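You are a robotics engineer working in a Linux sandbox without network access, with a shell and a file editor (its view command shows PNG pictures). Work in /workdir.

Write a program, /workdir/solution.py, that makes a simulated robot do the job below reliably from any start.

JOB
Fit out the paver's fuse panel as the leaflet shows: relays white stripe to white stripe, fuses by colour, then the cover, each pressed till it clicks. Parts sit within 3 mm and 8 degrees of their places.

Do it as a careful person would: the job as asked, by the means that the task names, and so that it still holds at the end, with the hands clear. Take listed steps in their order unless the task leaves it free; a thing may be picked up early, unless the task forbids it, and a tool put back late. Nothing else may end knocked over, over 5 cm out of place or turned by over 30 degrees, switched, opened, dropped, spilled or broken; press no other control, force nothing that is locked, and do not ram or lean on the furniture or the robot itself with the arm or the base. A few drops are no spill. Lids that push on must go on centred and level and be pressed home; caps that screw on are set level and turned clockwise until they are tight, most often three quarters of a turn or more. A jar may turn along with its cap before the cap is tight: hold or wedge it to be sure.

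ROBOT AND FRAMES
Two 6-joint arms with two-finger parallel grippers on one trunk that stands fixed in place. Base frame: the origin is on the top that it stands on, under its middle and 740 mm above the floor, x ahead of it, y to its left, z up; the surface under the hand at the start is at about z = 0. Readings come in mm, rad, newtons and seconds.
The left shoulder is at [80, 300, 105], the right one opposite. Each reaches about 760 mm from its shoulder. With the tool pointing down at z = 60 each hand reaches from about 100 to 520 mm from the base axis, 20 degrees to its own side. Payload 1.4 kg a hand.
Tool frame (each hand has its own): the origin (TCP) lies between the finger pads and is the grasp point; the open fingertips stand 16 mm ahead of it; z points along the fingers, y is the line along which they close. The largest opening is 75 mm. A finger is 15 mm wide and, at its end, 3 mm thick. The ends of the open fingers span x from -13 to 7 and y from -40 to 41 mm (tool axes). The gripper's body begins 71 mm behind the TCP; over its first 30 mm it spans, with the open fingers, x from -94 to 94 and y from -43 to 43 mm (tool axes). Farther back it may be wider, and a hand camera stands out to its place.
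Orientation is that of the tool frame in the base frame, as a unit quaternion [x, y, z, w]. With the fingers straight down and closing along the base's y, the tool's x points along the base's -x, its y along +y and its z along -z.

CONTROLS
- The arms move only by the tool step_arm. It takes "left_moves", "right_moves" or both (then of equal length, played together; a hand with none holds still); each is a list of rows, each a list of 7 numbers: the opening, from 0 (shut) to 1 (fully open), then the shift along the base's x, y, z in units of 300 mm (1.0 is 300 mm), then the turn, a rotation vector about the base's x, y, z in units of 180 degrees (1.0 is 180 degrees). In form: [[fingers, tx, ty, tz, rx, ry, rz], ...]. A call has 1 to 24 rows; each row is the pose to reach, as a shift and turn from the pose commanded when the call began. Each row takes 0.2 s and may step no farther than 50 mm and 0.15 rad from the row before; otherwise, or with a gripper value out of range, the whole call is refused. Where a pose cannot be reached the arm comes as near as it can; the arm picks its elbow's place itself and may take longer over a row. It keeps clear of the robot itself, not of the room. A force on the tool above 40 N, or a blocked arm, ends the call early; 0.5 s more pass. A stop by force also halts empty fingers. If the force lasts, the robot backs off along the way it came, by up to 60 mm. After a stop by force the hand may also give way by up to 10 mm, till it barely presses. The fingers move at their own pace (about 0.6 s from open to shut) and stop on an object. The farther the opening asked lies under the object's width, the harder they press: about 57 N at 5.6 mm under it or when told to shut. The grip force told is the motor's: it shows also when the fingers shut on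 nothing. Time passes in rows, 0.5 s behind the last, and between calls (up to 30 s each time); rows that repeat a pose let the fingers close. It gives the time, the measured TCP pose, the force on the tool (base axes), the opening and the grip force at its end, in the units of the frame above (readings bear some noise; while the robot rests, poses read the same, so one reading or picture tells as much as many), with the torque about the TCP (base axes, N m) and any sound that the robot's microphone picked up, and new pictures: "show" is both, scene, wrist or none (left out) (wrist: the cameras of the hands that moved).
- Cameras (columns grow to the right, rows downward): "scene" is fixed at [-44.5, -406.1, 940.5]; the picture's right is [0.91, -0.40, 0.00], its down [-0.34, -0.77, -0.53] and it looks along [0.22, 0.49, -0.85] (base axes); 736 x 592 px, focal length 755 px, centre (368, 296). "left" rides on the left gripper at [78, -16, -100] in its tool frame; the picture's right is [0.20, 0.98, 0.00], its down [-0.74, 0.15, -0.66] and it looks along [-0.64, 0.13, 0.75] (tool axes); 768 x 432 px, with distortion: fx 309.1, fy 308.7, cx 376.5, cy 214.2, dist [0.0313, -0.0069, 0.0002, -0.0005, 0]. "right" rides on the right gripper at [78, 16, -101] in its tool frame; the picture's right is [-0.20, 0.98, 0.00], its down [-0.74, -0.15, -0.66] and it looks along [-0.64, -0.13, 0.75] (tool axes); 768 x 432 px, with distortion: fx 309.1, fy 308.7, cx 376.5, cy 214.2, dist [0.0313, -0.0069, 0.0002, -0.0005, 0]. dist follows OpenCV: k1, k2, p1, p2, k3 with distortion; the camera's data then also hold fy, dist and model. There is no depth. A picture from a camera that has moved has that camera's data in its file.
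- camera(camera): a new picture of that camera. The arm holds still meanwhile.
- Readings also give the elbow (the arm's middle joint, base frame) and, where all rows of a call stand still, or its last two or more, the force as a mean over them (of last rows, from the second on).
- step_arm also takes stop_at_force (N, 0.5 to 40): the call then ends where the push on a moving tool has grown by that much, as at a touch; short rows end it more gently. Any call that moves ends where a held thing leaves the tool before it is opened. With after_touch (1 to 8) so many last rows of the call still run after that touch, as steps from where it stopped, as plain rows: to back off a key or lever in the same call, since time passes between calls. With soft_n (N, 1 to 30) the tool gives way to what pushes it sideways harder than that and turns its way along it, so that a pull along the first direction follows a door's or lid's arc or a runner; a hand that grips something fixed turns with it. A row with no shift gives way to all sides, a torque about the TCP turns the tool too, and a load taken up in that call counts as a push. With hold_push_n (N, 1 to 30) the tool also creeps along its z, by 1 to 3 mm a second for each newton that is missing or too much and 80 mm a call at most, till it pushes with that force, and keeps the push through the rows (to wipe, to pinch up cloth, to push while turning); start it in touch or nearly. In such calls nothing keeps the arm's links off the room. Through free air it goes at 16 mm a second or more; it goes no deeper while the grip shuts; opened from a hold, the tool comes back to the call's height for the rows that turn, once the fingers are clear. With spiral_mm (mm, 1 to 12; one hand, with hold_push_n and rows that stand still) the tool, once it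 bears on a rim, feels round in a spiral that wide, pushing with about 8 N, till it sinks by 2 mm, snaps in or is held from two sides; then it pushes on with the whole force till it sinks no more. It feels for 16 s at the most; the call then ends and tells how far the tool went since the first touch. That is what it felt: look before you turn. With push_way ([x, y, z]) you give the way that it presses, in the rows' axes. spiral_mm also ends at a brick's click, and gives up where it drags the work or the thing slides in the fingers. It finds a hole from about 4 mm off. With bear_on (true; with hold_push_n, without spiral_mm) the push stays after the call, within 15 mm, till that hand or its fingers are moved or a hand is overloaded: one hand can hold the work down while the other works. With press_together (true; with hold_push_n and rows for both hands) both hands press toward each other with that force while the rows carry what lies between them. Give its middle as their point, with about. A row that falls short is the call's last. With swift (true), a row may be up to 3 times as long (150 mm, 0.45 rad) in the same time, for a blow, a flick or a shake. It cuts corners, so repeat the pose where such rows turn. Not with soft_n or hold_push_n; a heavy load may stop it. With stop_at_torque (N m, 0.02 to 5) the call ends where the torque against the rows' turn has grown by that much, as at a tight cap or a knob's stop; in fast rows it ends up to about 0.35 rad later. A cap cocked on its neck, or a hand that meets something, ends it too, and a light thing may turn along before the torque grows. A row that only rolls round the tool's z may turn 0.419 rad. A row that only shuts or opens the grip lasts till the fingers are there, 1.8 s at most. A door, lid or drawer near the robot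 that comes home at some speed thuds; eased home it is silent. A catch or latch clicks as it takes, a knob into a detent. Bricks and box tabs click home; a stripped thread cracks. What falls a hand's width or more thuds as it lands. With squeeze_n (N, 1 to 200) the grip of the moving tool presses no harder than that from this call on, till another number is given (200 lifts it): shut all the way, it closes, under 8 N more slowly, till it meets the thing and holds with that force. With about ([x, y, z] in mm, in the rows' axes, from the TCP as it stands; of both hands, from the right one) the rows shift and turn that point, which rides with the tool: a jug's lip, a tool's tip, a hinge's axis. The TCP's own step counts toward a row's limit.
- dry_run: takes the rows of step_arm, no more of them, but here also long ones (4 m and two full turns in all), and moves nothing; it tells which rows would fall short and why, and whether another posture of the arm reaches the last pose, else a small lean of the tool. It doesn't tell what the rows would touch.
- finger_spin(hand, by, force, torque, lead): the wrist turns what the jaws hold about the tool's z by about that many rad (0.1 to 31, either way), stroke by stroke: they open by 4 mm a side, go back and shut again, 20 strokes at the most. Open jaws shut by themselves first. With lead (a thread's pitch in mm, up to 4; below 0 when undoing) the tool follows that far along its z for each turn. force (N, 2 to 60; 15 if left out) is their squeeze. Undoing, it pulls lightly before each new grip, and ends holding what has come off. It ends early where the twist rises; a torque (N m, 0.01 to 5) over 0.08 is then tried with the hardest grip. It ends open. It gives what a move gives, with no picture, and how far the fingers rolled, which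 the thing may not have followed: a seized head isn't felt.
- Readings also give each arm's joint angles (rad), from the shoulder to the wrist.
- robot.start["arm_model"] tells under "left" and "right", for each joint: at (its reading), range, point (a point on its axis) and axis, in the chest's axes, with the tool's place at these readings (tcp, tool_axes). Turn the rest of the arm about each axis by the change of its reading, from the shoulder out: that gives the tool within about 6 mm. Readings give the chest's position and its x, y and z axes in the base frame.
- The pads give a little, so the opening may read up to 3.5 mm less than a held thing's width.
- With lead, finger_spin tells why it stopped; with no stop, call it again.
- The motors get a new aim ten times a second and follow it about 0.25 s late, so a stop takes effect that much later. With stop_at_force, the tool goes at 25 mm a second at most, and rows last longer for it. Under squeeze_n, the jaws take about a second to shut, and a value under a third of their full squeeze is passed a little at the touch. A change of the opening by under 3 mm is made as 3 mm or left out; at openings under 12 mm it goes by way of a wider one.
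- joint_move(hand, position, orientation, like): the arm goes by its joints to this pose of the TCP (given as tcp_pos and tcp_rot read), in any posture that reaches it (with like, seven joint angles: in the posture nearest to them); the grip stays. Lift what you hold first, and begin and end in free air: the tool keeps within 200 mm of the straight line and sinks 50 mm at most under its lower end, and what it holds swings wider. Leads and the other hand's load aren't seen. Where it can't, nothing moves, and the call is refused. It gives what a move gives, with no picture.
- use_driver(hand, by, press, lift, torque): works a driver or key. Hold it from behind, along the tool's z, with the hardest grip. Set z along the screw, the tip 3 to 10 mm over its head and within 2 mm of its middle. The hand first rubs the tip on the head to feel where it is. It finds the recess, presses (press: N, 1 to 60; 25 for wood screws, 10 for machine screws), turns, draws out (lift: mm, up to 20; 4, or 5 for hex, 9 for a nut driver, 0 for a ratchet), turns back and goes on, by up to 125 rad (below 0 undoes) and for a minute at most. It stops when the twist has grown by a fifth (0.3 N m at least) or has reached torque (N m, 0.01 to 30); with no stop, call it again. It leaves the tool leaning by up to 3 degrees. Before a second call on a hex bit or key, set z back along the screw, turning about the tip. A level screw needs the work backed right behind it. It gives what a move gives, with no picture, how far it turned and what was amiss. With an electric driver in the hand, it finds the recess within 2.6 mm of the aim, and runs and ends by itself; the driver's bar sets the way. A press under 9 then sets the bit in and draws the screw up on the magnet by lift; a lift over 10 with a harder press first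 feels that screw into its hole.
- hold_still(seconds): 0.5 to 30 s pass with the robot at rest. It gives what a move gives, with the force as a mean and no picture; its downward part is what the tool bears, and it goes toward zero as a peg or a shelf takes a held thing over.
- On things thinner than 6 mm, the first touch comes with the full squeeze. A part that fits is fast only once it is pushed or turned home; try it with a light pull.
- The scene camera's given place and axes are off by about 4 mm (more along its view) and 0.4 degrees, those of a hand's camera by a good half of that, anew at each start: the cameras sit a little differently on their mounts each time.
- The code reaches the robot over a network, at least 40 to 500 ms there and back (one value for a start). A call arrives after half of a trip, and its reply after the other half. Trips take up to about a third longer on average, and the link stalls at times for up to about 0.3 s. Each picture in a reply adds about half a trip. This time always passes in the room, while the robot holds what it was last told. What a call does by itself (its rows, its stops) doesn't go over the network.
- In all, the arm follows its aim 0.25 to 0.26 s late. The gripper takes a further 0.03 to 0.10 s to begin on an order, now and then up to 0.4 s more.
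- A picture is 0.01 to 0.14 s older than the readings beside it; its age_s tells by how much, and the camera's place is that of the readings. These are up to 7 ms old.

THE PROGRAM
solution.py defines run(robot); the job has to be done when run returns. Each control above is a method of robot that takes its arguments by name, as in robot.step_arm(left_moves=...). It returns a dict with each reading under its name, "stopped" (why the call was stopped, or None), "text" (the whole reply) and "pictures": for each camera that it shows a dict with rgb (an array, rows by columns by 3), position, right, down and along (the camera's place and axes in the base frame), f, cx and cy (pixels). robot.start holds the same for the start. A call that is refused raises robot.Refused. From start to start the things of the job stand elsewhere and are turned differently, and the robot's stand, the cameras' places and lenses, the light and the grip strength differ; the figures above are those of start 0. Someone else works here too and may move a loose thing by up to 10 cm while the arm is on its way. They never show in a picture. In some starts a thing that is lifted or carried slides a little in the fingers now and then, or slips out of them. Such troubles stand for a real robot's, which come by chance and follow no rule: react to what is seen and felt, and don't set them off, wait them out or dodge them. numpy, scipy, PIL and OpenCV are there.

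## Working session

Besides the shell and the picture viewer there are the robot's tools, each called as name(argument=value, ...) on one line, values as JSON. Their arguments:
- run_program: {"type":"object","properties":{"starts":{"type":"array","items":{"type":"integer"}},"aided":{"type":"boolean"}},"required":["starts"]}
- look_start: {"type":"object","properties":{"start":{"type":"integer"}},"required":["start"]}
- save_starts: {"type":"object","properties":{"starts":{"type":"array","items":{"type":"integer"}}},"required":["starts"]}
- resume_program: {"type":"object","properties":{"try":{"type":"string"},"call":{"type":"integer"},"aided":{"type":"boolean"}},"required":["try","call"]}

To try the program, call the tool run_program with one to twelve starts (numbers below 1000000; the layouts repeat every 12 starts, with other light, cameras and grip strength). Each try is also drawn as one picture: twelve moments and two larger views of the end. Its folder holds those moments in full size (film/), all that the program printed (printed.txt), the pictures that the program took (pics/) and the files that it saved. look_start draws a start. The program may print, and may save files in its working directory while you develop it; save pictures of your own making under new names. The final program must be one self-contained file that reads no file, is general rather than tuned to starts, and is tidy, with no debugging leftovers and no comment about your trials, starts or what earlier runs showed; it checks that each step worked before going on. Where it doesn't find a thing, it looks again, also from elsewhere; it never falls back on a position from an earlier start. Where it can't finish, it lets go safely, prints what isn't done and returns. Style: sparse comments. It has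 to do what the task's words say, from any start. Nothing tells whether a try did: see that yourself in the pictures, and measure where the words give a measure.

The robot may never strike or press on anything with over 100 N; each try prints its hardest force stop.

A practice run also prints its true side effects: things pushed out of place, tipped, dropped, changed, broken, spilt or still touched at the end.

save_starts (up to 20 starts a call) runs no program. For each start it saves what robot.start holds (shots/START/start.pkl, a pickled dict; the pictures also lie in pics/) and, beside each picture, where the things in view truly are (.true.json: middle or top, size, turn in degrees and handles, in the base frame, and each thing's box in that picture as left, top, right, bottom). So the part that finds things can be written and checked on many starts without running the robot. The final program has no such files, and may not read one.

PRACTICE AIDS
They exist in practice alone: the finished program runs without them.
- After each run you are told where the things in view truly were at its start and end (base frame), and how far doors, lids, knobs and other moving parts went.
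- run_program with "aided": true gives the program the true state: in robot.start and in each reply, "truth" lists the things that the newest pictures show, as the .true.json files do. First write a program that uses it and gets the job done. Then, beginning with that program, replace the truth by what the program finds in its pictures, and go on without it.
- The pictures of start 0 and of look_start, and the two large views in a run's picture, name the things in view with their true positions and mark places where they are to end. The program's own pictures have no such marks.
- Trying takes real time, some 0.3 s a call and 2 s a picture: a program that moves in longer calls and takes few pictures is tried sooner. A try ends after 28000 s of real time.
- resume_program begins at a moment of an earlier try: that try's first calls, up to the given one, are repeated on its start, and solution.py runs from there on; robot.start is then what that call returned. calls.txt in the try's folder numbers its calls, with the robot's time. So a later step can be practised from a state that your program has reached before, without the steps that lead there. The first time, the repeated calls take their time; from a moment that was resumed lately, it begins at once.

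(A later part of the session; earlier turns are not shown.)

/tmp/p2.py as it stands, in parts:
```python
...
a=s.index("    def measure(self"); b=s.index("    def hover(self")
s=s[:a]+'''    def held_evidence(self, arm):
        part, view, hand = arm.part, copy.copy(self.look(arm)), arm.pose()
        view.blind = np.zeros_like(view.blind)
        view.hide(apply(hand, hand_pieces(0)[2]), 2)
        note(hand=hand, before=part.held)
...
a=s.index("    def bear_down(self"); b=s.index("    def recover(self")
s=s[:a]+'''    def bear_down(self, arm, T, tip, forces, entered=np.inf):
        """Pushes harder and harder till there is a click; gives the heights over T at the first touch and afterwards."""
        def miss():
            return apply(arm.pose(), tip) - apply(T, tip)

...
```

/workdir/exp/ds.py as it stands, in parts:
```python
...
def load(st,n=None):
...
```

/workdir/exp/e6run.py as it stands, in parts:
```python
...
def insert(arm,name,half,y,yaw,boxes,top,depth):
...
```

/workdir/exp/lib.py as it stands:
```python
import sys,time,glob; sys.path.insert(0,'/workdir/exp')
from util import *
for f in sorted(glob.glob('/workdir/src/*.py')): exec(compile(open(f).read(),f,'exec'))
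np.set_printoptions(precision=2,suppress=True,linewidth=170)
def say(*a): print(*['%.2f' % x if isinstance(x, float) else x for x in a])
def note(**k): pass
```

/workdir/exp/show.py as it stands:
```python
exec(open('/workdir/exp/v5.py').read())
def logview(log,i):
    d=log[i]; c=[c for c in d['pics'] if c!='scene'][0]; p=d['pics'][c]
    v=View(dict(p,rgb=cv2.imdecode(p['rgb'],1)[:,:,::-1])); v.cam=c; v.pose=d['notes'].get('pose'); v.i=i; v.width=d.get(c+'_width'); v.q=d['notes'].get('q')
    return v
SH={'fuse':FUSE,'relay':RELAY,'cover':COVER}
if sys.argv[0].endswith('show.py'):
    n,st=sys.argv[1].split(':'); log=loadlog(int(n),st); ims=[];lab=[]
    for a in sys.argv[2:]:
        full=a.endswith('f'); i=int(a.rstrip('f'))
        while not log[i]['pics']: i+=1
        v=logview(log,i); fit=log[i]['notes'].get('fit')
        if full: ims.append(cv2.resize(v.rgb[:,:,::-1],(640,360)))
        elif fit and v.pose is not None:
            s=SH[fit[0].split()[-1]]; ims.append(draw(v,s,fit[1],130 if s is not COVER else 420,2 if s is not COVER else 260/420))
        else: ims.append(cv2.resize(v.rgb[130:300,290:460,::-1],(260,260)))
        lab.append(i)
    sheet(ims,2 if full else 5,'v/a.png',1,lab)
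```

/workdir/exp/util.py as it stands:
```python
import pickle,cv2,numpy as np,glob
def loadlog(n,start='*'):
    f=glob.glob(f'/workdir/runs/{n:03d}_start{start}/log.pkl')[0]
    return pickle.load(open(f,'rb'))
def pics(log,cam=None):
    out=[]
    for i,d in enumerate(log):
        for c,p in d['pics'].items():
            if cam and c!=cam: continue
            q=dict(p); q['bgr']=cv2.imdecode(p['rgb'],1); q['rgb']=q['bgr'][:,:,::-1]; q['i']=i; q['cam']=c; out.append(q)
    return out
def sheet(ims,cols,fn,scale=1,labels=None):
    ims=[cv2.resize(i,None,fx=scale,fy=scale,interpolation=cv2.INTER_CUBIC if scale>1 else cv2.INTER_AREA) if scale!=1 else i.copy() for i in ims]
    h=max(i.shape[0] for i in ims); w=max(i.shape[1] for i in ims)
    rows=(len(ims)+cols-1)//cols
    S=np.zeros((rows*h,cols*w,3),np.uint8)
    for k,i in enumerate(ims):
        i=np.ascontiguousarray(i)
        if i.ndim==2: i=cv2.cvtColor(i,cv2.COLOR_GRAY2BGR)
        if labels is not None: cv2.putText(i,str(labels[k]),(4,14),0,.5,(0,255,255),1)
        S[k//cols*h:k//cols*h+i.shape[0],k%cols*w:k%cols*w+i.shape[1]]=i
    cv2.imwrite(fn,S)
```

```bash
cd /workdir; cat src/e_fit.py; awk 'length>120{print FILENAME": "FNR": "length}' solution.py; grep -n "#" solution.py | grep -v "# ----" | cut -c1-150; grep -nE "say\(|note\(|audit|watch|open\(|pickle|truth" solution.py
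```

```text
# ---------------------------------------------------------------- shapes in pictures

def ramp(value, none, full):
    return np.clip((value - none) / (full - none), 0, 1)


def paint_masks(view, window=np.s_[:, :]):
    """For each paint, a function that tells how much each pixel looks like it."""
    def tints(rgb):
        r, g, b = np.moveaxis(np.log(rgb.astype(np.float32) + 4), -1, 0)
        return r - g, b - g, g, .55 * r + .28 * g - .83 * b, .83 * r - 1.38 * g + .55 * b

    _, _, light, warm, off = tints(view.rgb[::6, ::6])
    wood = (warm > .12) & (warm < .6) & (np.abs(off + .03) < .1) & (light > 3.9)
    usual = (4.75, .28, -.03)
    if wood.sum() > 200:
        wood &= warm > np.percentile(warm[wood], 80) - .12
        usual = [np.median(tint[wood]) for tint in (light, warm, off)]
    red, blue, light, warm, off = tints(cv2.GaussianBlur(view.rgb[window], (0, 0), .8))
    light, warm, off = light - usual[0], warm - usual[1], off - usual[2]
    neutral = ramp(warm, -.08, -.18) * ramp(np.abs(off), .16, .1) * ramp(blue, .36, .26)
    return dict(
        red=lambda: ramp(red, .5, .7) * ramp(blue, -.55, -.38),
        orange=lambda: ramp(red, .36, .48) * ramp(blue, -.45, -.62),
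        yellow=lambda: ramp(blue, -.52, -.72) * ramp(np.abs(red - .14), .26, .16),
        green=lambda: ramp(red, -.18, -.38) * ramp(blue, 0, -.16),
        blue=lambda: ramp(blue, .34, .5),
        brown=lambda: ramp(off, .045, .1) * ramp(off, .42, .3) * ramp(warm, .7, .45),
        grey=lambda: neutral * ramp(light, -.95, -.65),
        brass=lambda: ramp(warm + .3 * np.maximum(light, 0), .13, .27) * ramp(np.abs(off + .12), .22, .15),
        steel=lambda: ramp(warm, -.02, -.14) * ramp(np.abs(off), .2, .12) * ramp(blue, .36, .26),
        pale=lambda: ramp(warm, -.02, -.12) * ramp(np.abs(off), .16, .1) * ramp(light, -.05, .2),
        dark=lambda: ramp(warm, -.05, -.15) * ramp(np.abs(off), .2, .12) * ramp(light, .35, 0),
        ink=lambda: light,
        slit=lambda: -light)


def outline(points, front, back, pace):
    """The edges round a face as (from, to, its normal, the next face's normal), cut into short runs."""
    points = np.array(points, float)
    if np.cross(points[1] - points[0], points[2] - points[1]) @ front < 0:
        points = points[::-1]
    edges = []
    for a, b in zip(points, np.roll(points, -1, 0)):
        stops = np.linspace(a, b, math.ceil(norm(b - a) / pace) + 1)
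        beyond = unit(np.cross(b - a, front)) if back is None else back
        edges += [(c, d, front, beyond) for c, d in zip(stops, stops[1:])]
    return edges


def face(lo, hi, axis, level):
    points = corners(np.delete(lo, axis), np.delete(hi, axis))[[0, 1, 3, 2]]
    return np.insert(points, axis, level, axis=1)


def solid(lo, hi, pace):
    faces = [(face(lo, hi, k, end[k]), way * np.eye(3)[k]) for k in range(3) for way, end in ((-1, lo), (1, hi))]
    return [e for points, normal in faces for e in outline(points, normal, None, pace) if tuple(e[2]) > tuple(e[3])]


def plate(lo, hi, pace, sides=2):
    """A rectangle that shows from both sides, or is printed on a top face."""
    axis = int(np.argmin(np.subtract(hi, lo)))
    return outline(face(lo, hi, axis, lo[axis]), np.eye(3)[axis], np.eye(3)[axis] * (1 - sides), pace)


class Shape:
    """A box-like body with its edges by paint; the body's own paint is None."""

    def __init__(self, lo, hi, pace, extras=(), bottom=None, pins=()):
        pieces = [(None, 1., solid(lo, hi, pace)), *extras]
        self.lo, self.hi = np.array(lo, float), np.array(hi, float)
        self.middle, self.half = (self.lo + self.hi) / 2, (self.hi - self.lo) / 2
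        self.bottom = lo[2] if bottom is None else bottom
        self.pins = np.array(pins, float)
        self.paints = [paint for paint, _, _ in pieces]
        self.ends = np.cumsum([0] + [len(edges) for _, _, edges in pieces])
        self.weight = np.concatenate([np.full(len(edges), weight) for _, weight, edges in pieces])
        self.a, self.b, self.front, self.back = map(np.array, zip(*[e for _, _, edges in pieces for e in edges]))
        shares = np.vstack([corners((-.7,) * 3, (.7,) * 3), .6 * np.eye(3), -.6 * np.eye(3)])
        self.inside = self.middle + self.half * shares
        self.radius = norm(self.a - self.middle, axis=1).max()
        self.foot = np.array([lo[0], lo[1], self.bottom])
        rim = [edge[0] for edge in solid(self.foot, hi, 3 * pace)]
        self.hull = np.unique([*rim, *corners(self.foot, hi)], axis=0)


class Evidence:
    """What one view shows round a point, made ready to rate poses of a shape."""

    def __init__(self, view, shape, colour, point, slack=15.):
        self.view, self.shape = view, shape
        self.scale = view.f[0] / max(norm(point - view.pose[:3, 3]), 60.)
        self.weight = min(self.scale, 1.6)
        reach = shape.radius + slack
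        pixels = view.project(point + corners((-reach, -reach, -min(reach, 45)), (reach, reach, min(reach, 45))))
        self.corner = np.clip(pixels.min(0), 0, view.size - 16).astype(int)
        far = np.clip(pixels.max(0), self.corner + 16, view.size).astype(int)
        window = np.s_[self.corner[1]:far[1], self.corner[0]:far[0]]
        self.clear = (view.blind[window] == 0).astype(np.float32)
        masks = paint_masks(view, window)
        self.masks = [masks[paint or colour]().astype(np.float32) for paint in shape.paints]
        image = cv2.GaussianBlur(view.rgb[window].astype(np.float32), (0, 0), .8)
        gx, gy = (cv2.Sobel(image, -1, 1 - k, k) / 8 for k in (0, 1))
        doubled = np.dstack([(gx * gx - gy * gy).sum(2), 2 * (gx * gy).sum(2)])
        peak = cv2.dilate(norm(doubled, axis=2), np.ones((5, 5))) + (2 + .025 * image.mean(2)) ** 2
        self.edges = doubled * (self.clear / peak)[..., None]
        self.fields = {}

    def field(self, blur):
        """Per paint: edge directions and the slope of its mask, softened to reach about `blur` mm."""
        if blur not in self.fields:
            sigma = max(blur * self.scale, .5)
            gain = math.hypot(sigma, 1.) * self.clear[..., None]
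            edges = cv2.GaussianBlur(self.edges, (0, 0), sigma)
            soft = [cv2.GaussianBlur(mask, (0, 0), sigma) for mask in self.masks]
            self.fields[blur] = [np.dstack([edges, cv2.Sobel(m, -1, 1, 0) * .3, cv2.Sobel(m, -1, 0, 1) * .3]) * gain
                                 for m in soft], np.dstack([(soft[0] - .5) * self.clear, self.clear])
        return self.fields[blur]

    def rate(self, poses, blur):
        """For each pose: outline matched and outline in view (mm), and how the body's inside agrees."""
        shape, view, (fields, body) = self.shape, self.view, self.field(blur)
        R, p = poses[:, :3, :3], poses[:, None, :3, 3]
        eye = (view.pose[:3, 3] - p) @ R
        middles = (shape.a + shape.b) / 2
        sight = unit(eye - middles)
        facing = np.array([(sight * normal).sum(-1) for normal in (shape.front, shape.back)])
        front, back = facing > 0
        distinct = np.where(front & back, ramp(facing.min(0) * shape.half.min(), .3, 1.2), 1)
        a, b, inside = (points @ R.transpose(0, 2, 1) + p for points in (shape.a, shape.b, shape.inside))
        shown = front | back
        extra = np.s_[:, shape.ends[1]:]
        shown[extra] &= ~pierces(eye - shape.middle, middles[None][extra] - shape.middle, shape.half - .3)
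        a, b = view.project(a), view.project(b)
        at, way = (a + b) / 2 - self.corner, unit(b - a)
        seen = np.hstack([view.sample(at[:, i:j], field) for field, i, j in zip(fields, shape.ends, shape.ends[1:])])
        x, y = way[..., 0], way[..., 1]
        match = (seen[..., 0] * (y * y - x * x) - seen[..., 1] * 2 * x * y
                 + .6 * (seen[..., 2] * y - seen[..., 3] * x) * (1. * front - back))
        length = norm(np.cross(shape.b - shape.a, sight), axis=-1) * shown * distinct * shape.weight
        filled = view.sample(view.project(inside) - self.corner, body)
        return (length * match).sum(1), (length * view.sample(at, self.clear)).sum(1), filled.mean(1)

    def pinned(self, poses):
        """For each pose, how well the pins that would show have their paint."""
        shape, view, size = self.shape, self.view, 2 * round(2 * self.scale) + 1
        if not len(shape.pins):
            return 0.
        mask = cv2.GaussianBlur(cv2.dilate(self.masks[1], np.ones((size, size))), (0, 0), max(.7 * self.scale, .5))
        R, p = poses[:, :3, :3], poses[:, None, :3, 3]
        hidden = pierces((view.pose[:3, 3] - p) @ R - shape.middle, shape.pins[None] - shape.middle, shape.half - .3)
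        pixels = view.project(shape.pins @ R.transpose(0, 2, 1) + p) - self.corner
        return (~hidden * view.sample(pixels, (mask - .35) * self.clear)).sum(1)


def rating(evidence, poses, blur):
    total = np.zeros(len(poses))
    for part in np.array_split(np.arange(len(poses)), len(poses) // 400 + 1):
        for one in evidence:
            matched, _, filled = one.rate(poses[part], blur)
            total[part] += one.weight * (matched + (2 + min(blur, 2.)) * min(one.shape.radius, 40.) * filled[:, 0])
    return total


def verdict(evidence, poses):
    """A rating that tells which way round a body is."""
    poses = np.array(poses)
    return rating(evidence, poses, .7) + sum(8 * one.weight * one.pinned(poses) for one in evidence)


def quality(evidence, pose):
    """The share of the outline that is found, of the body that has its paint, and that is in view."""
    matched, length, filled = (sum(np.array(v) * one.weight for v, one in zip(column, evidence))[0]
                               for column in zip(*[one.rate(pose[None], .6) for one in evidence]))
    weight = sum(one.weight for one in evidence)
    return matched / max(length, 1.), filled[0] / max(filled[1], 1e-3) + .5, filled[1] / weight


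def varied(pose, pivot, axes, steps):
    """The pose shifted (mm) and turned (degrees) about one of its points by each step."""
    turns = Rotation.from_rotvec(np.radians(steps[:, 3:]) @ axes.T).as_matrix()
    out = np.tile(np.eye(4), (len(steps), 1, 1))
    out[:, :3, :3] = turns @ pose[:3, :3]
    out[:, :3, 3] = apply(pose, pivot) + steps[:, :3] @ axes.T - out[:, :3, :3] @ pivot
    return out


def refine(evidence, pose, spread, blurs=(2., 1., .4), axes=np.eye(3), hold=.3):
    """The best pose near a given one, and its rating; `spread` tells how free it is each way."""
    rng, pivot, spread = np.random.default_rng(0), evidence[0].shape.middle, np.array(spread, float)
    count = 14 * np.count_nonzero(spread)
    weights = np.log(count // 4 + .5) - np.log(np.arange(count // 4) + 1)
    weights /= weights.sum()
    mean, cover = np.zeros(6), np.eye(6)
    for blur in blurs:
        for _ in range(5):
            draws = rng.normal(size=(count // 2, 6)) @ np.linalg.cholesky(cover).T
            draws = np.vstack([draws, -draws])
            tried = (mean + draws) * (spread > 0)
            rates = rating(evidence, varied(pose, pivot, axes, tried * spread), blur) - hold * (tried ** 2).sum(1)
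            best = draws[np.argsort(-rates)[:len(weights)]] * (spread > 0)
            mean, cover = mean + weights @ best, .25 * cover + .8 * best.T * weights @ best + 1e-6 * np.eye(6)
    pose = varied(pose, pivot, axes, mean[None] * spread)
    return pose[0], rating(evidence, pose, blurs[-1])[0]


def best_seeds(evidence, seeds, count, blur):
    """The likeliest poses among the seeds, no two of them alike."""
    shape, chosen = evidence[0].shape, []
    seeds = seeds[np.argsort(-rating(evidence, seeds, blur))]
    while len(seeds) and len(chosen) < count:
        chosen.append(seeds[0])
        apart = (seeds - seeds[0])[:, :3] @ np.c_[corners(shape.lo, shape.hi), np.ones(8)].T
        seeds = seeds[norm(apart, axis=1).max(1) > 12]
    return chosen
171:# Panel frame: on the table under the block's middle, x towards the colour tags, y towards the relays.
180:# Printed marks: middle, half sizes and inked area. Tags, numbers, stripes, names, plate lettering.
347:# Joint angles are in degrees. Poses are true poses in the panel's frame unless they are called read.
356:# What sets the true arm apart from its readings: joint zeros, sag, base and camera mount.
973:# A part's frame: the middle of its head, z up when it is fitted, x across the panel.
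1474:# A part goes to its place through grips; between two grips it is set down where the next one is easy.
1781:# Heights over its seat at which a part meets the panel, and under which it has entered.
1992:            # Where the part met the panel tells its distance from the camera better than a picture does.
```

```bash
cd /workdir; cp solution.py /workdir/exp/final_v1.py
```

```text
(no output)
```

run_program(starts=[168,169,170,172,173,174,176,178,179,189])

```text
start 168: the program ran to its end; ended at 1883 s after 1116 calls; force stops 0; side effects: none; picture: runs/030_start168/film.png
truly, at the start (base frame, mm): orange fuse middle [333.0, -101.0, 4.0], turned 75.0 degrees; yellow fuse middle [88.0, 98.0, 4.0], turned 103.0 degrees; green fuse middle [171.0, 84.0, 4.0], turned 107.0 degrees; blue fuse middle [198.0, -138.0, 22.0], turned 61.0 degrees; green fuse middle [81.0, 10.0, 4.0], turned -13.0 degrees; red fuse middle [124.0, -186.0, 4.0], turned 117.0 degrees; grey relay middle [232.0, 326.0, 14.0], turned -12.0 degrees; brown relay middle [219.0, 159.0, 14.0], turned 79.0 degrees; grey relay middle [135.0, 174.0, 14.0], turned 84.0 degrees; fuse panel cover middle [240.0, 436.0, 18.0], turned 8.0 degrees; terminals box middle [665.0, -330.0, 30.0], turned -95.0 degrees; fuse panel leaflet middle [535.0, -21.0, 133.0], turned -96.0 degrees; contact cleaner can middle [665.0, 650.0, 99.0], turned -70.0 degrees
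truly, at the end (base frame, mm): fuse panel cover middle [330.0, 150.0, 46.0], turned -90.0 degrees
brown relay: it will not go in
brown relay: it will not go in
brown relay: the left arm stopped: stopped in row 7 (left hand): the held thing left the tool; the commanded pose is now the measured one
The panel is fitted out.

start 169: the program ran to its end; ended at 1282 s after 762 calls; force stops 0; side effects: none; picture: runs/030_start169/film.png
truly, at the start (base frame, mm): orange fuse middle [383.0, -180.0, 4.0], turned -166.0 degrees; yellow fuse middle [142.0, -49.0, 4.0], turned -50.0 degrees; green fuse middle [256.0, -83.0, 4.0], turned -177.0 degrees; blue fuse middle [314.0, -337.0, 4.0], turned -130.0 degrees; green fuse middle [147.0, -157.0, 4.0], turned 161.0 degrees; red fuse middle [176.0, -267.0, 4.0], turned 89.0 degrees; grey relay middle [183.0, 190.0, 14.0], turned -57.0 degrees; brown relay middle [77.0, 54.0, 14.0], turned 61.0 degrees; grey relay middle [187.0, 57.0, 14.0], turned -147.0 degrees; fuse panel cover middle [387.0, 391.0, 18.0], turned 58.0 degrees; terminals box middle [665.0, -430.0, 30.0], turned -95.0 degrees; fuse panel leaflet middle [578.0, 20.0, 133.0], turned -84.0 degrees; contact cleaner can middle [665.0, 550.0, 99.0], turned -70.0 degrees
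truly, at the end (base frame, mm): fuse panel cover middle [330.0, 50.0, 46.0], turned -90.0 degrees
The panel is fitted out.

start 170: the program ran to its end; ended at 1503 s after 805 calls; force stops 0; side effects: none; picture: runs/030_start170/film.png
truly, at the start (base frame, mm): orange fuse middle [215.0, -106.0, 22.0], turned -90.0 degrees; yellow fuse middle [255.0, -65.0, 4.0], turned -101.0 degrees; green fuse middle [103.0, -62.0, 4.0], turned 96.0 degrees; blue fuse middle [27.0, -175.0, 4.0], turned 49.0 degrees; green fuse middle [303.0, -222.0, 4.0], turned 35.0 degrees; red fuse middle [143.0, -172.0, 4.0], turned -84.0 degrees; grey relay middle [176.0, 208.0, 14.0], turned -14.0 degrees; brown relay middle [141.0, -8.0, 14.0], turned -2.0 degrees; grey relay middle [237.0, 142.0, 14.0], turned -165.0 degrees; fuse panel cover middle [393.0, 310.0, 18.0], turned -28.0 degrees; fuse panel leaflet middle [535.0, -32.0, 133.0], turned -110.0 degrees; contact cleaner can middle [665.0, 550.0, 99.0], turned -70.0 degrees; terminals box middle [665.0, -430.0, 30.0], turned -95.0 degrees
truly, at the end (base frame, mm): orange fuse middle [330.0, 35.0, 41.0], turned -90.0 degrees; yellow fuse middle [329.0, 16.0, 41.0], turned -90.0 degrees; green fuse middle [330.0, -3.0, 41.0], turned 90.0 degrees; blue fuse middle [29.0, -174.0, 4.0], turned 49.0 degrees; green fuse middle [329.0, -41.0, 41.0], turned 90.0 degrees; red fuse middle [329.0, -60.0, 40.0], turned -90.0 degrees; grey relay middle [330.0, 149.0, 35.0], turned -90.0 degrees; brown relay middle [330.0, 109.0, 35.0], turned -90.0 degrees; grey relay middle [330.0, 69.0, 35.0], turned -90.0 degrees; fuse panel cover middle [393.0, 310.0, 18.0], turned -28.0 degrees
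blue fuse: there is no way to bring it to its place
blue fuse: there is no way to bring it to its place
blue fuse: there is no way to bring it to its place
blue fuse: there is no way to bring it to its place
blue fuse: there is no way to bring it to its place
blue fuse: there is no way to bring it to its place
blue fuse: there is no way to bring it to its place
blue fuse: there is no way to bring it to its place
blue fuse: there is no way to bring it to its place
blue fuse: there is no way to bring it to its place
blue fuse: there is no way to bring it to its place
blue fuse: there is no way to bring it to its place
Not fitted: blue fuse, cover

start 172: the program ran to its end; ended at 1718 s after 1059 calls; force stops 0; side effects: none; picture: runs/030_start172/film.png
truly, at the start (base frame, mm): orange fuse middle [170.0, -19.0, 4.0], turned -77.0 degrees; yellow fuse middle [61.0, 83.0, 4.0], turned -84.0 degrees; green fuse middle [215.0, 32.0, 22.0], turned -90.0 degrees; green fuse middle [83.0, -48.0, 4.0], turned -91.0 degrees; red fuse middle [282.0, -145.0, 4.0], turned -112.0 degrees; grey relay middle [214.0, 290.0, 14.0], turned -161.0 degrees; brown relay middle [114.0, 197.0, 14.0], turned -143.0 degrees; grey relay middle [159.0, 115.0, 14.0], turned 58.0 degrees; fuse panel cover middle [287.0, 442.0, 18.0], turned -155.0 degrees; fuse panel leaflet middle [548.0, 59.0, 133.0], turned -77.0 degrees; terminals box middle [665.0, -330.0, 30.0], turned -95.0 degrees; contact cleaner can middle [665.0, 650.0, 99.0], turned -70.0 degrees
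truly, at the end (base frame, mm): fuse panel cover middle [330.0, 150.0, 46.0], turned 90.0 degrees
brown relay: the left arm stopped: out of reach
brown relay: the left arm would come too near the robot
green fuse: the left arm stopped: out of reach
red fuse: the fingers missed it
cover: the left arm stopped: stopped in row 7 (left hand): the held thing left the tool; the commanded pose is now the measured one
The panel is fitted out.

start 173: the program ran to its end; ended at 1819 s after 986 calls; force stops 0; side effects: none; picture: runs/030_start173/film.png
truly, at the start (base frame, mm): orange fuse middle [271.0, -392.0, 4.0], turned -41.0 degrees; yellow fuse middle [324.0, -338.0, 4.0], turned -103.0 degrees; green fuse middle [387.0, -363.0, 4.0], turned 179.0 degrees; blue fuse middle [570.0, -290.0, 4.0], turned 74.0 degrees; green fuse middle [443.0, -458.0, 4.0], turned 29.0 degrees; red fuse middle [541.0, -355.0, 4.0], turned 41.0 degrees; grey relay middle [172.0, -49.0, 14.0], turned 13.0 degrees; brown relay middle [331.0, -226.0, 14.0], turned 128.0 degrees; grey relay middle [214.0, -178.0, 14.0], turned -76.0 degrees; fuse panel cover middle [293.0, 143.0, 18.0], turned -28.0 degrees; contact cleaner can middle [293.0, 435.0, 99.0], turned -25.0 degrees; fuse panel leaflet middle [605.0, -63.0, 133.0], turned -49.0 degrees
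truly, at the end (base frame, mm): grey relay middle [397.0, -142.0, 35.0], turned -45.0 degrees; brown relay middle [369.0, -114.0, 35.0], turned -45.0 degrees; grey relay middle [340.0, -86.0, 35.0], turned -45.0 degrees; fuse panel cover middle [410.0, -156.0, 46.0], turned -45.0 degrees; contact cleaner can middle [293.0, 435.0, 99.0], turned -25.0 degrees; penetrating oil can middle [-11.0, 739.0, 99.0], turned -45.0 degrees
grey relay: the right arm stopped: stopped in row 8 (right hand): the held thing left the tool; the commanded pose is now the measured one
The panel is fitted out.

start 174: the program ran to its end; ended at 1759 s after 1022 calls; force stops 0; side effects: none; picture: runs/030_start174/film.png
truly, at the start (base frame, mm): orange fuse middle [73.0, 59.0, 4.0], turned -47.0 degrees; yellow fuse middle [256.0, 62.0, 4.0], turned -106.0 degrees; green fuse middle [148.0, 70.0, 4.0], turned -165.0 degrees; blue fuse middle [202.0, -172.0, 5.0], turned -102.0 degrees; green fuse middle [66.0, -49.0, 4.0], turned 80.0 degrees; red fuse middle [120.0, -40.0, 4.0], turned 110.0 degrees; grey relay middle [218.0, 220.0, 14.0], turned 169.0 degrees; brown relay middle [170.0, 149.0, 14.0], turned -24.0 degrees; grey relay middle [150.0, 223.0, 14.0], turned 61.0 degrees; fuse panel cover middle [393.0, 443.0, 18.0], turned 14.0 degrees; fuse panel leaflet middle [524.0, 55.0, 133.0], turned -94.0 degrees; terminals box middle [665.0, -330.0, 30.0], turned -95.0 degrees; contact cleaner can middle [665.0, 650.0, 99.0], turned -70.0 degrees
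truly, at the end (base frame, mm): fuse panel cover middle [330.0, 150.0, 46.0], turned -90.0 degrees
blue fuse: the left arm stopped: stopped in row 4 (left hand): the held thing left the tool; the commanded pose is now the measured one
The panel is fitted out.

start 176: the program ran to its end; ended at 1812 s after 1008 calls; force stops 0; side effects: none; picture: runs/030_start176/film.png
truly, at the start (base frame, mm): orange fuse middle [145.0, -91.0, 4.0], turned 70.0 degrees; yellow fuse middle [149.0, 60.0, 4.0], turned -170.0 degrees; green fuse middle [261.0, -51.0, 9.0], turned 136.0 degrees; blue fuse middle [317.0, -184.0, 4.0], turned -155.0 degrees; green fuse middle [258.0, -115.0, 4.0], turned -172.0 degrees; red fuse middle [133.0, -171.0, 4.0], turned 46.0 degrees; grey relay middle [232.0, 192.0, 14.0], turned -99.0 degrees; brown relay middle [215.0, 104.0, 14.0], turned -92.0 degrees; grey relay middle [150.0, 207.0, 14.0], turned 37.0 degrees; fuse panel cover middle [241.0, 354.0, 18.0], turned 143.0 degrees; fuse panel leaflet middle [541.0, 17.0, 133.0], turned -93.0 degrees; terminals box middle [665.0, -430.0, 30.0], turned -95.0 degrees; contact cleaner can middle [665.0, 550.0, 99.0], turned -70.0 degrees
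truly, at the end (base frame, mm): fuse panel cover middle [330.0, 50.0, 46.0], turned 90.0 degrees
The panel is fitted out.

start 178: the program ran to its end; ended at 1218 s after 713 calls; force stops 0; side effects: none; picture: runs/030_start178/film.png
truly, at the start (base frame, mm): orange fuse middle [114.0, -182.0, 4.0], turned 173.0 degrees; yellow fuse middle [254.0, -164.0, 4.0], turned -180.0 degrees; green fuse middle [158.0, -60.0, 4.0], turned -25.0 degrees; blue fuse middle [223.0, -404.0, 4.0], turned -156.0 degrees; green fuse middle [24.0, -154.0, 4.0], turned -149.0 degrees; red fuse middle [302.0, -275.0, 4.0], turned -166.0 degrees; grey relay middle [81.0, -45.0, 14.0], turned 126.0 degrees; brown relay middle [220.0, -38.0, 14.0], turned -125.0 degrees; grey relay middle [229.0, 28.0, 14.0], turned -33.0 degrees; fuse panel cover middle [399.0, 270.0, 18.0], turned 176.0 degrees; fuse panel leaflet middle [562.0, -131.0, 133.0], turned -96.0 degrees; contact cleaner can middle [665.0, 450.0, 99.0], turned -70.0 degrees; terminals box middle [665.0, -530.0, 30.0], turned -95.0 degrees
truly, at the end (base frame, mm): orange fuse middle [330.0, -65.0, 41.0], turned -90.0 degrees; yellow fuse middle [330.0, -84.0, 41.0], turned -90.0 degrees; green fuse middle [330.0, -141.0, 41.0], turned -90.0 degrees; blue fuse middle [329.0, -122.0, 41.0], turned -90.0 degrees; green fuse middle [329.0, -103.0, 41.0], turned -90.0 degrees; red fuse middle [329.0, -160.0, 40.0], turned -90.0 degrees; grey relay middle [330.0, -31.0, 35.0], turned -90.0 degrees; brown relay middle [330.0, 9.0, 35.0], turned -90.0 degrees; grey relay middle [330.0, 49.0, 35.0], turned -90.0 degrees; fuse panel cover middle [330.0, -50.0, 46.0], turned 90.0 degrees
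The panel is fitted out.

start 179: the program ran to its end; ended at 2674 s after 1444 calls; force stops 0; side effects: none; picture: runs/030_start179/film.png
truly, at the start (base frame, mm): orange fuse middle [291.0, -277.0, 4.0], turned 110.0 degrees; yellow fuse middle [102.0, -147.0, 4.0], turned 165.0 degrees; green fuse middle [215.0, -168.0, 22.0], turned -90.0 degrees; blue fuse middle [325.0, -387.0, 4.0], turned -156.0 degrees; green fuse middle [143.0, -248.0, 4.0], turned 26.0 degrees; red fuse middle [130.0, -372.0, 4.0], turned -137.0 degrees; grey relay middle [106.0, 80.0, 14.0], turned -121.0 degrees; brown relay middle [219.0, -22.0, 14.0], turned 114.0 degrees; grey relay middle [114.0, -55.0, 14.0], turned -52.0 degrees; fuse panel cover middle [259.0, 236.0, 18.0], turned 177.0 degrees; fuse panel leaflet middle [525.0, -165.0, 133.0], turned -100.0 degrees; contact cleaner can middle [665.0, 450.0, 99.0], turned -70.0 degrees; terminals box middle [665.0, -530.0, 30.0], turned -95.0 degrees
truly, at the end (base frame, mm): orange fuse middle [329.0, -65.0, 41.0], turned -90.0 degrees; yellow fuse middle [330.0, -84.0, 41.0], turned -90.0 degrees; green fuse middle [329.0, -141.0, 41.0], turned 90.0 degrees; blue fuse middle [329.0, -122.0, 41.0], turned -90.0 degrees; green fuse middle [329.0, -103.0, 42.0], turned -90.0 degrees; red fuse middle [330.0, -160.0, 41.0], turned -90.0 degrees; grey relay middle [330.0, -31.0, 35.0], turned -90.0 degrees; brown relay middle [330.0, 9.0, 35.0], turned -91.0 degrees; grey relay middle [330.0, 49.0, 35.0], turned -90.0 degrees; fuse panel cover middle [330.0, -50.0, 46.0], turned 90.0 degrees
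The panel is fitted out.

start 189: the program ran to its end; ended at 1502 s after 908 calls; force stops 0; side effects: none; picture: runs/030_start189/film.png
truly, at the start (base frame, mm): orange fuse middle [258.0, -118.0, 10.0], turned 94.0 degrees; yellow fuse middle [130.0, -11.0, 4.0], turned -96.0 degrees; green fuse middle [68.0, -72.0, 4.0], turned -78.0 degrees; blue fuse middle [244.0, -361.0, 4.0], turned -54.0 degrees; green fuse middle [83.0, -107.0, 4.0], turned 48.0 degrees; red fuse middle [325.0, -270.0, 4.0], turned 43.0 degrees; grey relay middle [267.0, 222.0, 14.0], turned -76.0 degrees; brown relay middle [223.0, 53.0, 14.0], turned 148.0 degrees; fuse panel cover middle [455.0, 311.0, 18.0], turned 87.0 degrees; fuse panel leaflet middle [526.0, -85.0, 133.0], turned -87.0 degrees; terminals box middle [665.0, -480.0, 30.0], turned -95.0 degrees; contact cleaner can middle [665.0, 500.0, 99.0], turned -70.0 degrees
truly, at the end (base frame, mm): orange fuse middle [330.0, -15.0, 41.0], turned -90.0 degrees; yellow fuse middle [329.0, -34.0, 41.0], turned -90.0 degrees; green fuse middle [329.0, -91.0, 41.0], turned -90.0 degrees; blue fuse middle [330.0, -72.0, 41.0], turned -90.0 degrees; green fuse middle [330.0, -53.0, 42.0], turned 90.0 degrees; red fuse middle [330.0, -110.0, 41.0], turned -90.0 degrees; brown relay middle [330.0, 59.0, 35.0], turned -90.0 degrees; grey relay middle [330.0, 99.0, 35.0], turned -90.0 degrees; fuse panel cover middle [330.0, 0.0, 46.0], turned 90.0 degrees
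orange fuse: something is in the way
orange fuse: something is in the way
The panel is fitted out.
```

```bash
cd /workdir; cmp solution.py exp/final_v1.py && echo same; ls runs | grep ^030; ls runs/030_start170; ls runs/030_start170/pics | wc -l; ls runs/030_start170/pics | tail -8; tail -5 runs/030_start170/calls.txt; cat exp/lov.py
```

```text
same
030_start168
030_start169
030_start170
030_start172
030_start173
030_start174
030_start176
030_start178
030_start179
030_start189
calls.txt
film
film.png
pics
printed.txt
solution.py
252
853_right.json
853_right.png
855_right.json
855_right.png
857_right.json
857_right.png
859_right.json
859_right.png
801 1495.2 s step_arm
802 1495.2 s dry_run
803 1500.6 s step_arm
804 1500.7 s dry_run
805 1502.5 s step_arm
exec(open('/workdir/exp/show.py').read().split("if sys.argv[0]")[0])
import re
n=int(sys.argv[1]); ims=[];lab=[]
for f in sorted(glob.glob(f'/workdir/runs/{n:03d}_start*/log.pkl')):
    log=pickle.load(open(f,'rb')); txt=open(f.replace('log.pkl','say.txt')).read()
    for i in sorted({int(i) for i in re.findall(r'\[(\d+)\]   look over',txt)})[-1:]:
        v=logview(log,i); ims.append(cv2.resize(v.rgb[:260,:,::-1],(512,173))); lab.append('%s %d'%(f[14:26],v.i))
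sheet(ims,3,'v/a.png',1,lab)
```

View /workdir/runs/030_start170/film.png

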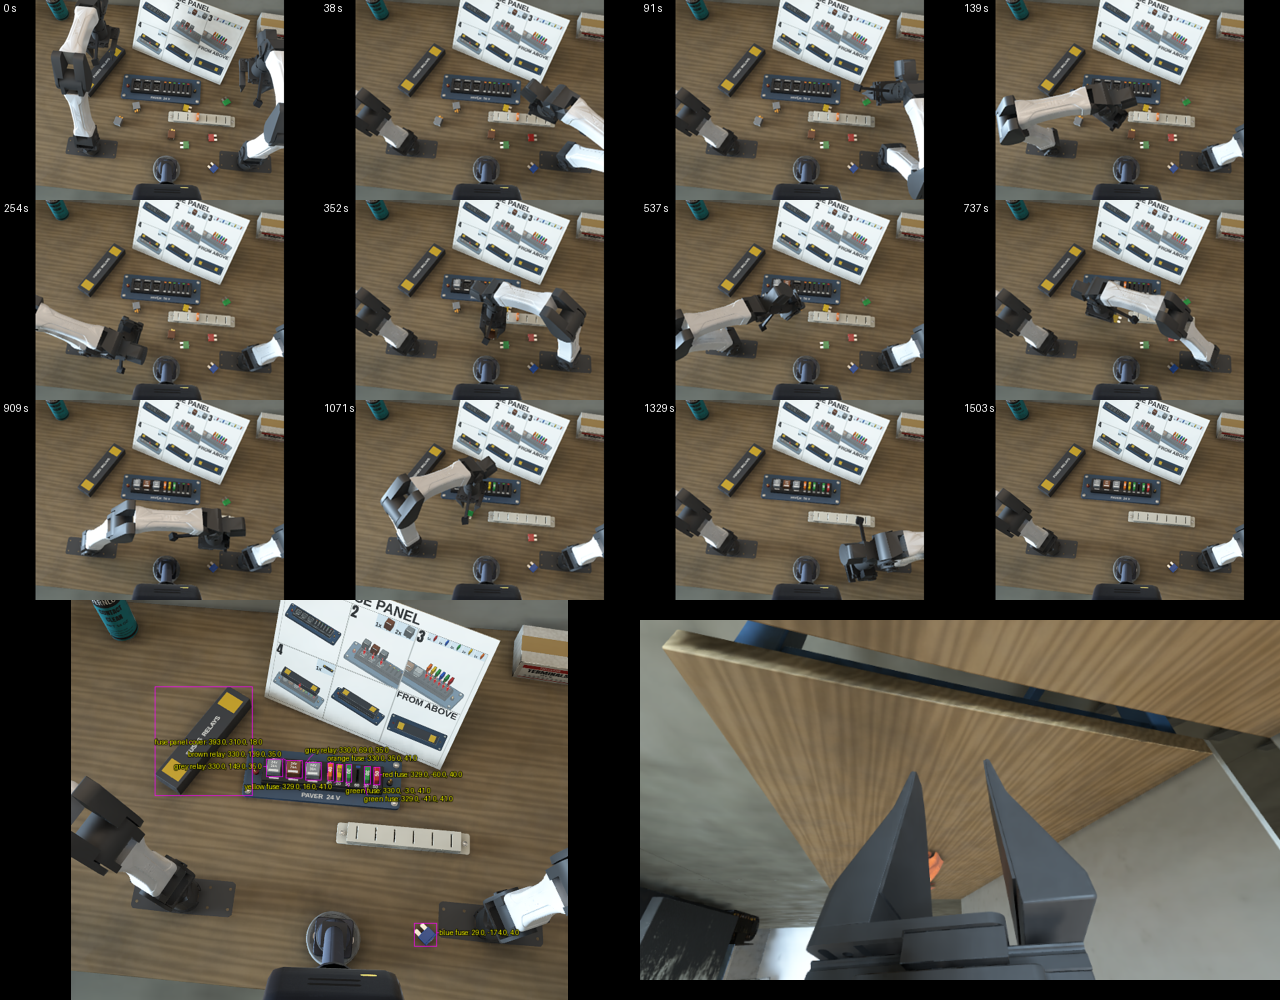

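```bash
cd /workdir; cat > exp/lov2.py <<'E'
import sys,glob,json,cv2,numpy as np
sys.path.insert(0,'exp')
exec(open('/workdir/exp/lib.py').read())
n=int(sys.argv[1]); ims=[];lab=[]
for d in sorted(glob.glob(f'runs/{n:03d}_start*')):
    fs=sorted(glob.glob(d+'/pics/*.png'),key=lambda f:int(f.split('/')[-1].split('_')[0]))[-22:]
    best=None
    for f in fs:
        im=cv2.imread(f); hsv=cv2.cvtColor(cv2.GaussianBlur(im[:250],(0,0),1),cv2.COLOR_BGR2HSV).astype(float); h,s,v=hsv[...,0]*2,hsv[...,1]/255,hsv[...,2]
        c=[((np.abs((h-H+180)%360-180)<13)&(s>.6)&(v>70)).sum() for H in (357,135,222)]
        sc=min(c)
        if best is None or sc>best[0]: best=(sc,f,im)
    ims.append(cv2.resize(best[2][:300],(640,250))); lab.append(d[-8:]+' '+best[1].split('/')[-1])
sheet(ims,2,'v/a.png',1,lab)
E
python exp/lov2.py 30
```

```text
(no output)
```

View /workdir/v/a.png

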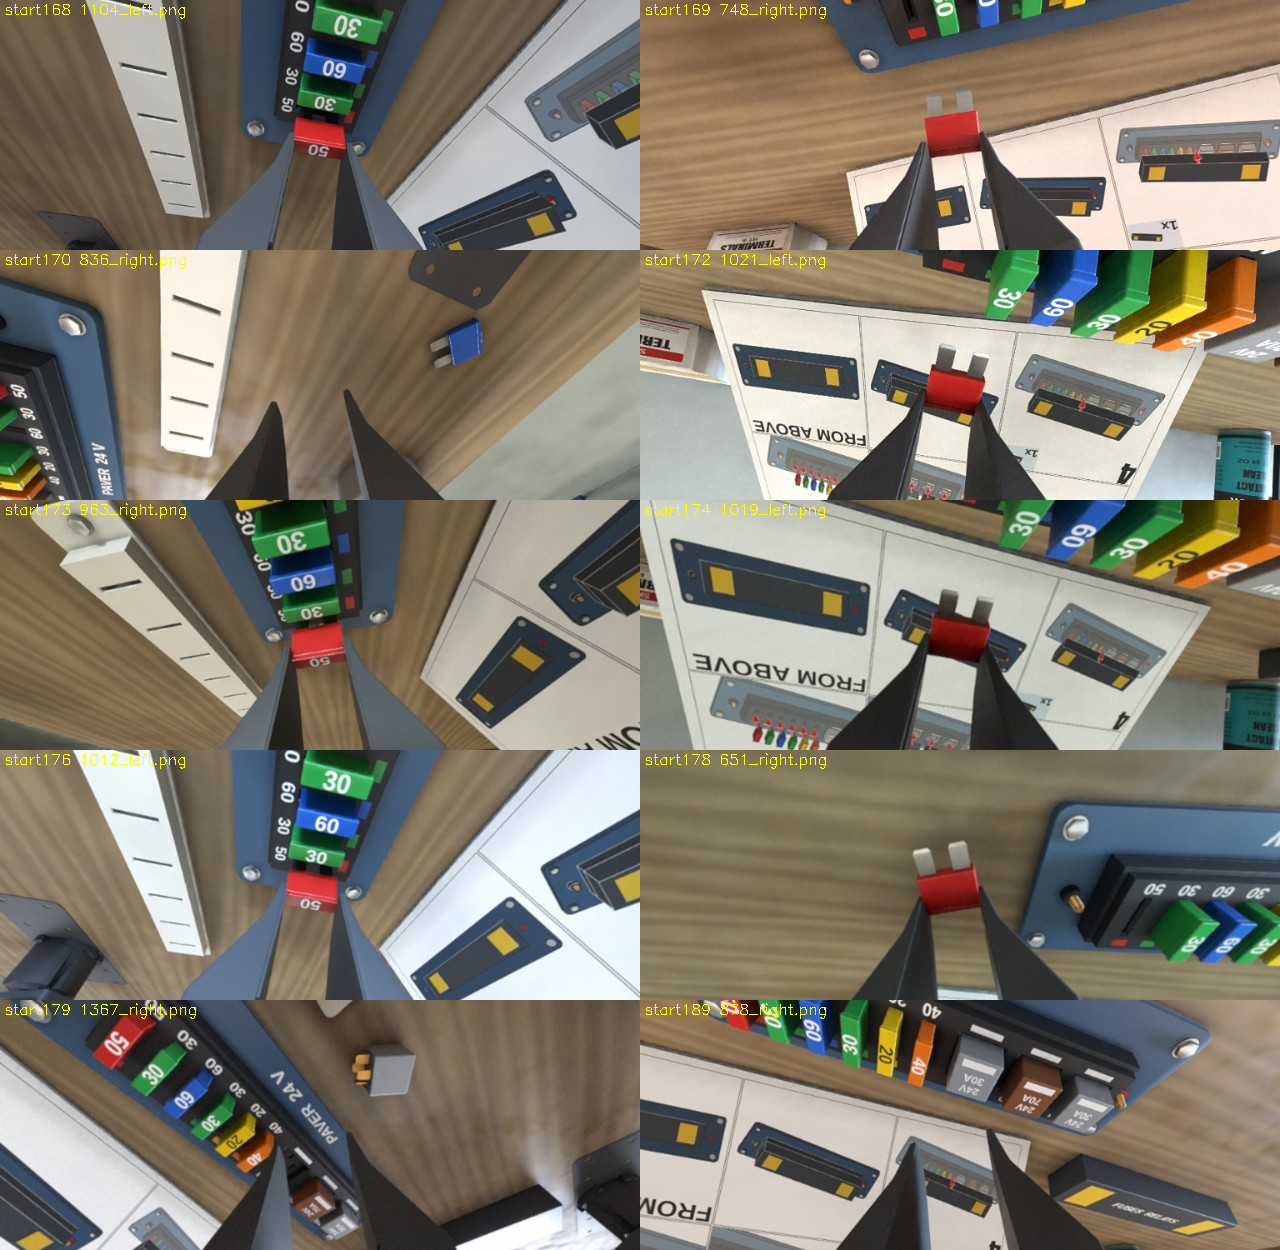

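```bash
cd /workdir; cat > exp/lov2.py <<'E'
import sys,glob,json,cv2,numpy as np
sys.path.insert(0,'exp')
exec(open('/workdir/exp/lib.py').read())
n=int(sys.argv[1]); ims=[];lab=[]
for d in sorted(glob.glob(f'runs/{n:03d}_start*')):
    fs=sorted(glob.glob(d+'/pics/*.png'),key=lambda f:int(f.split('/')[-1].split('_')[0]))[-24:]
    rows=[]
    for f in fs:
        im=cv2.imread(f); hsv=cv2.cvtColor(cv2.GaussianBlur(im,(0,0),1),cv2.COLOR_BGR2HSV).astype(float); h,s,v=hsv[...,0]*2,hsv[...,1]/255,hsv[...,2]
        m=[((np.abs((h-H+180)%360-180)<12)&(s>.55)&(v>60)) for H in (357,135,222)]
        z=json.load(open(f[:-4]+'.json'))
        rows.append((min(k.sum() for k in m),m[0][120:200,340:430].sum()>500,f,im))
    last=max([k for k,r in enumerate(rows) if r[1]]+[-1])
    best=max(rows[last+1:],key=first)
    ims.append(cv2.resize(best[3][:300],(640,250))); lab.append(d[-8:]+' '+best[2].split('/')[-1])
sheet(ims,2,'v/a.png',1,lab)
E
python exp/lov2.py 30
```

```text
(no output)
```

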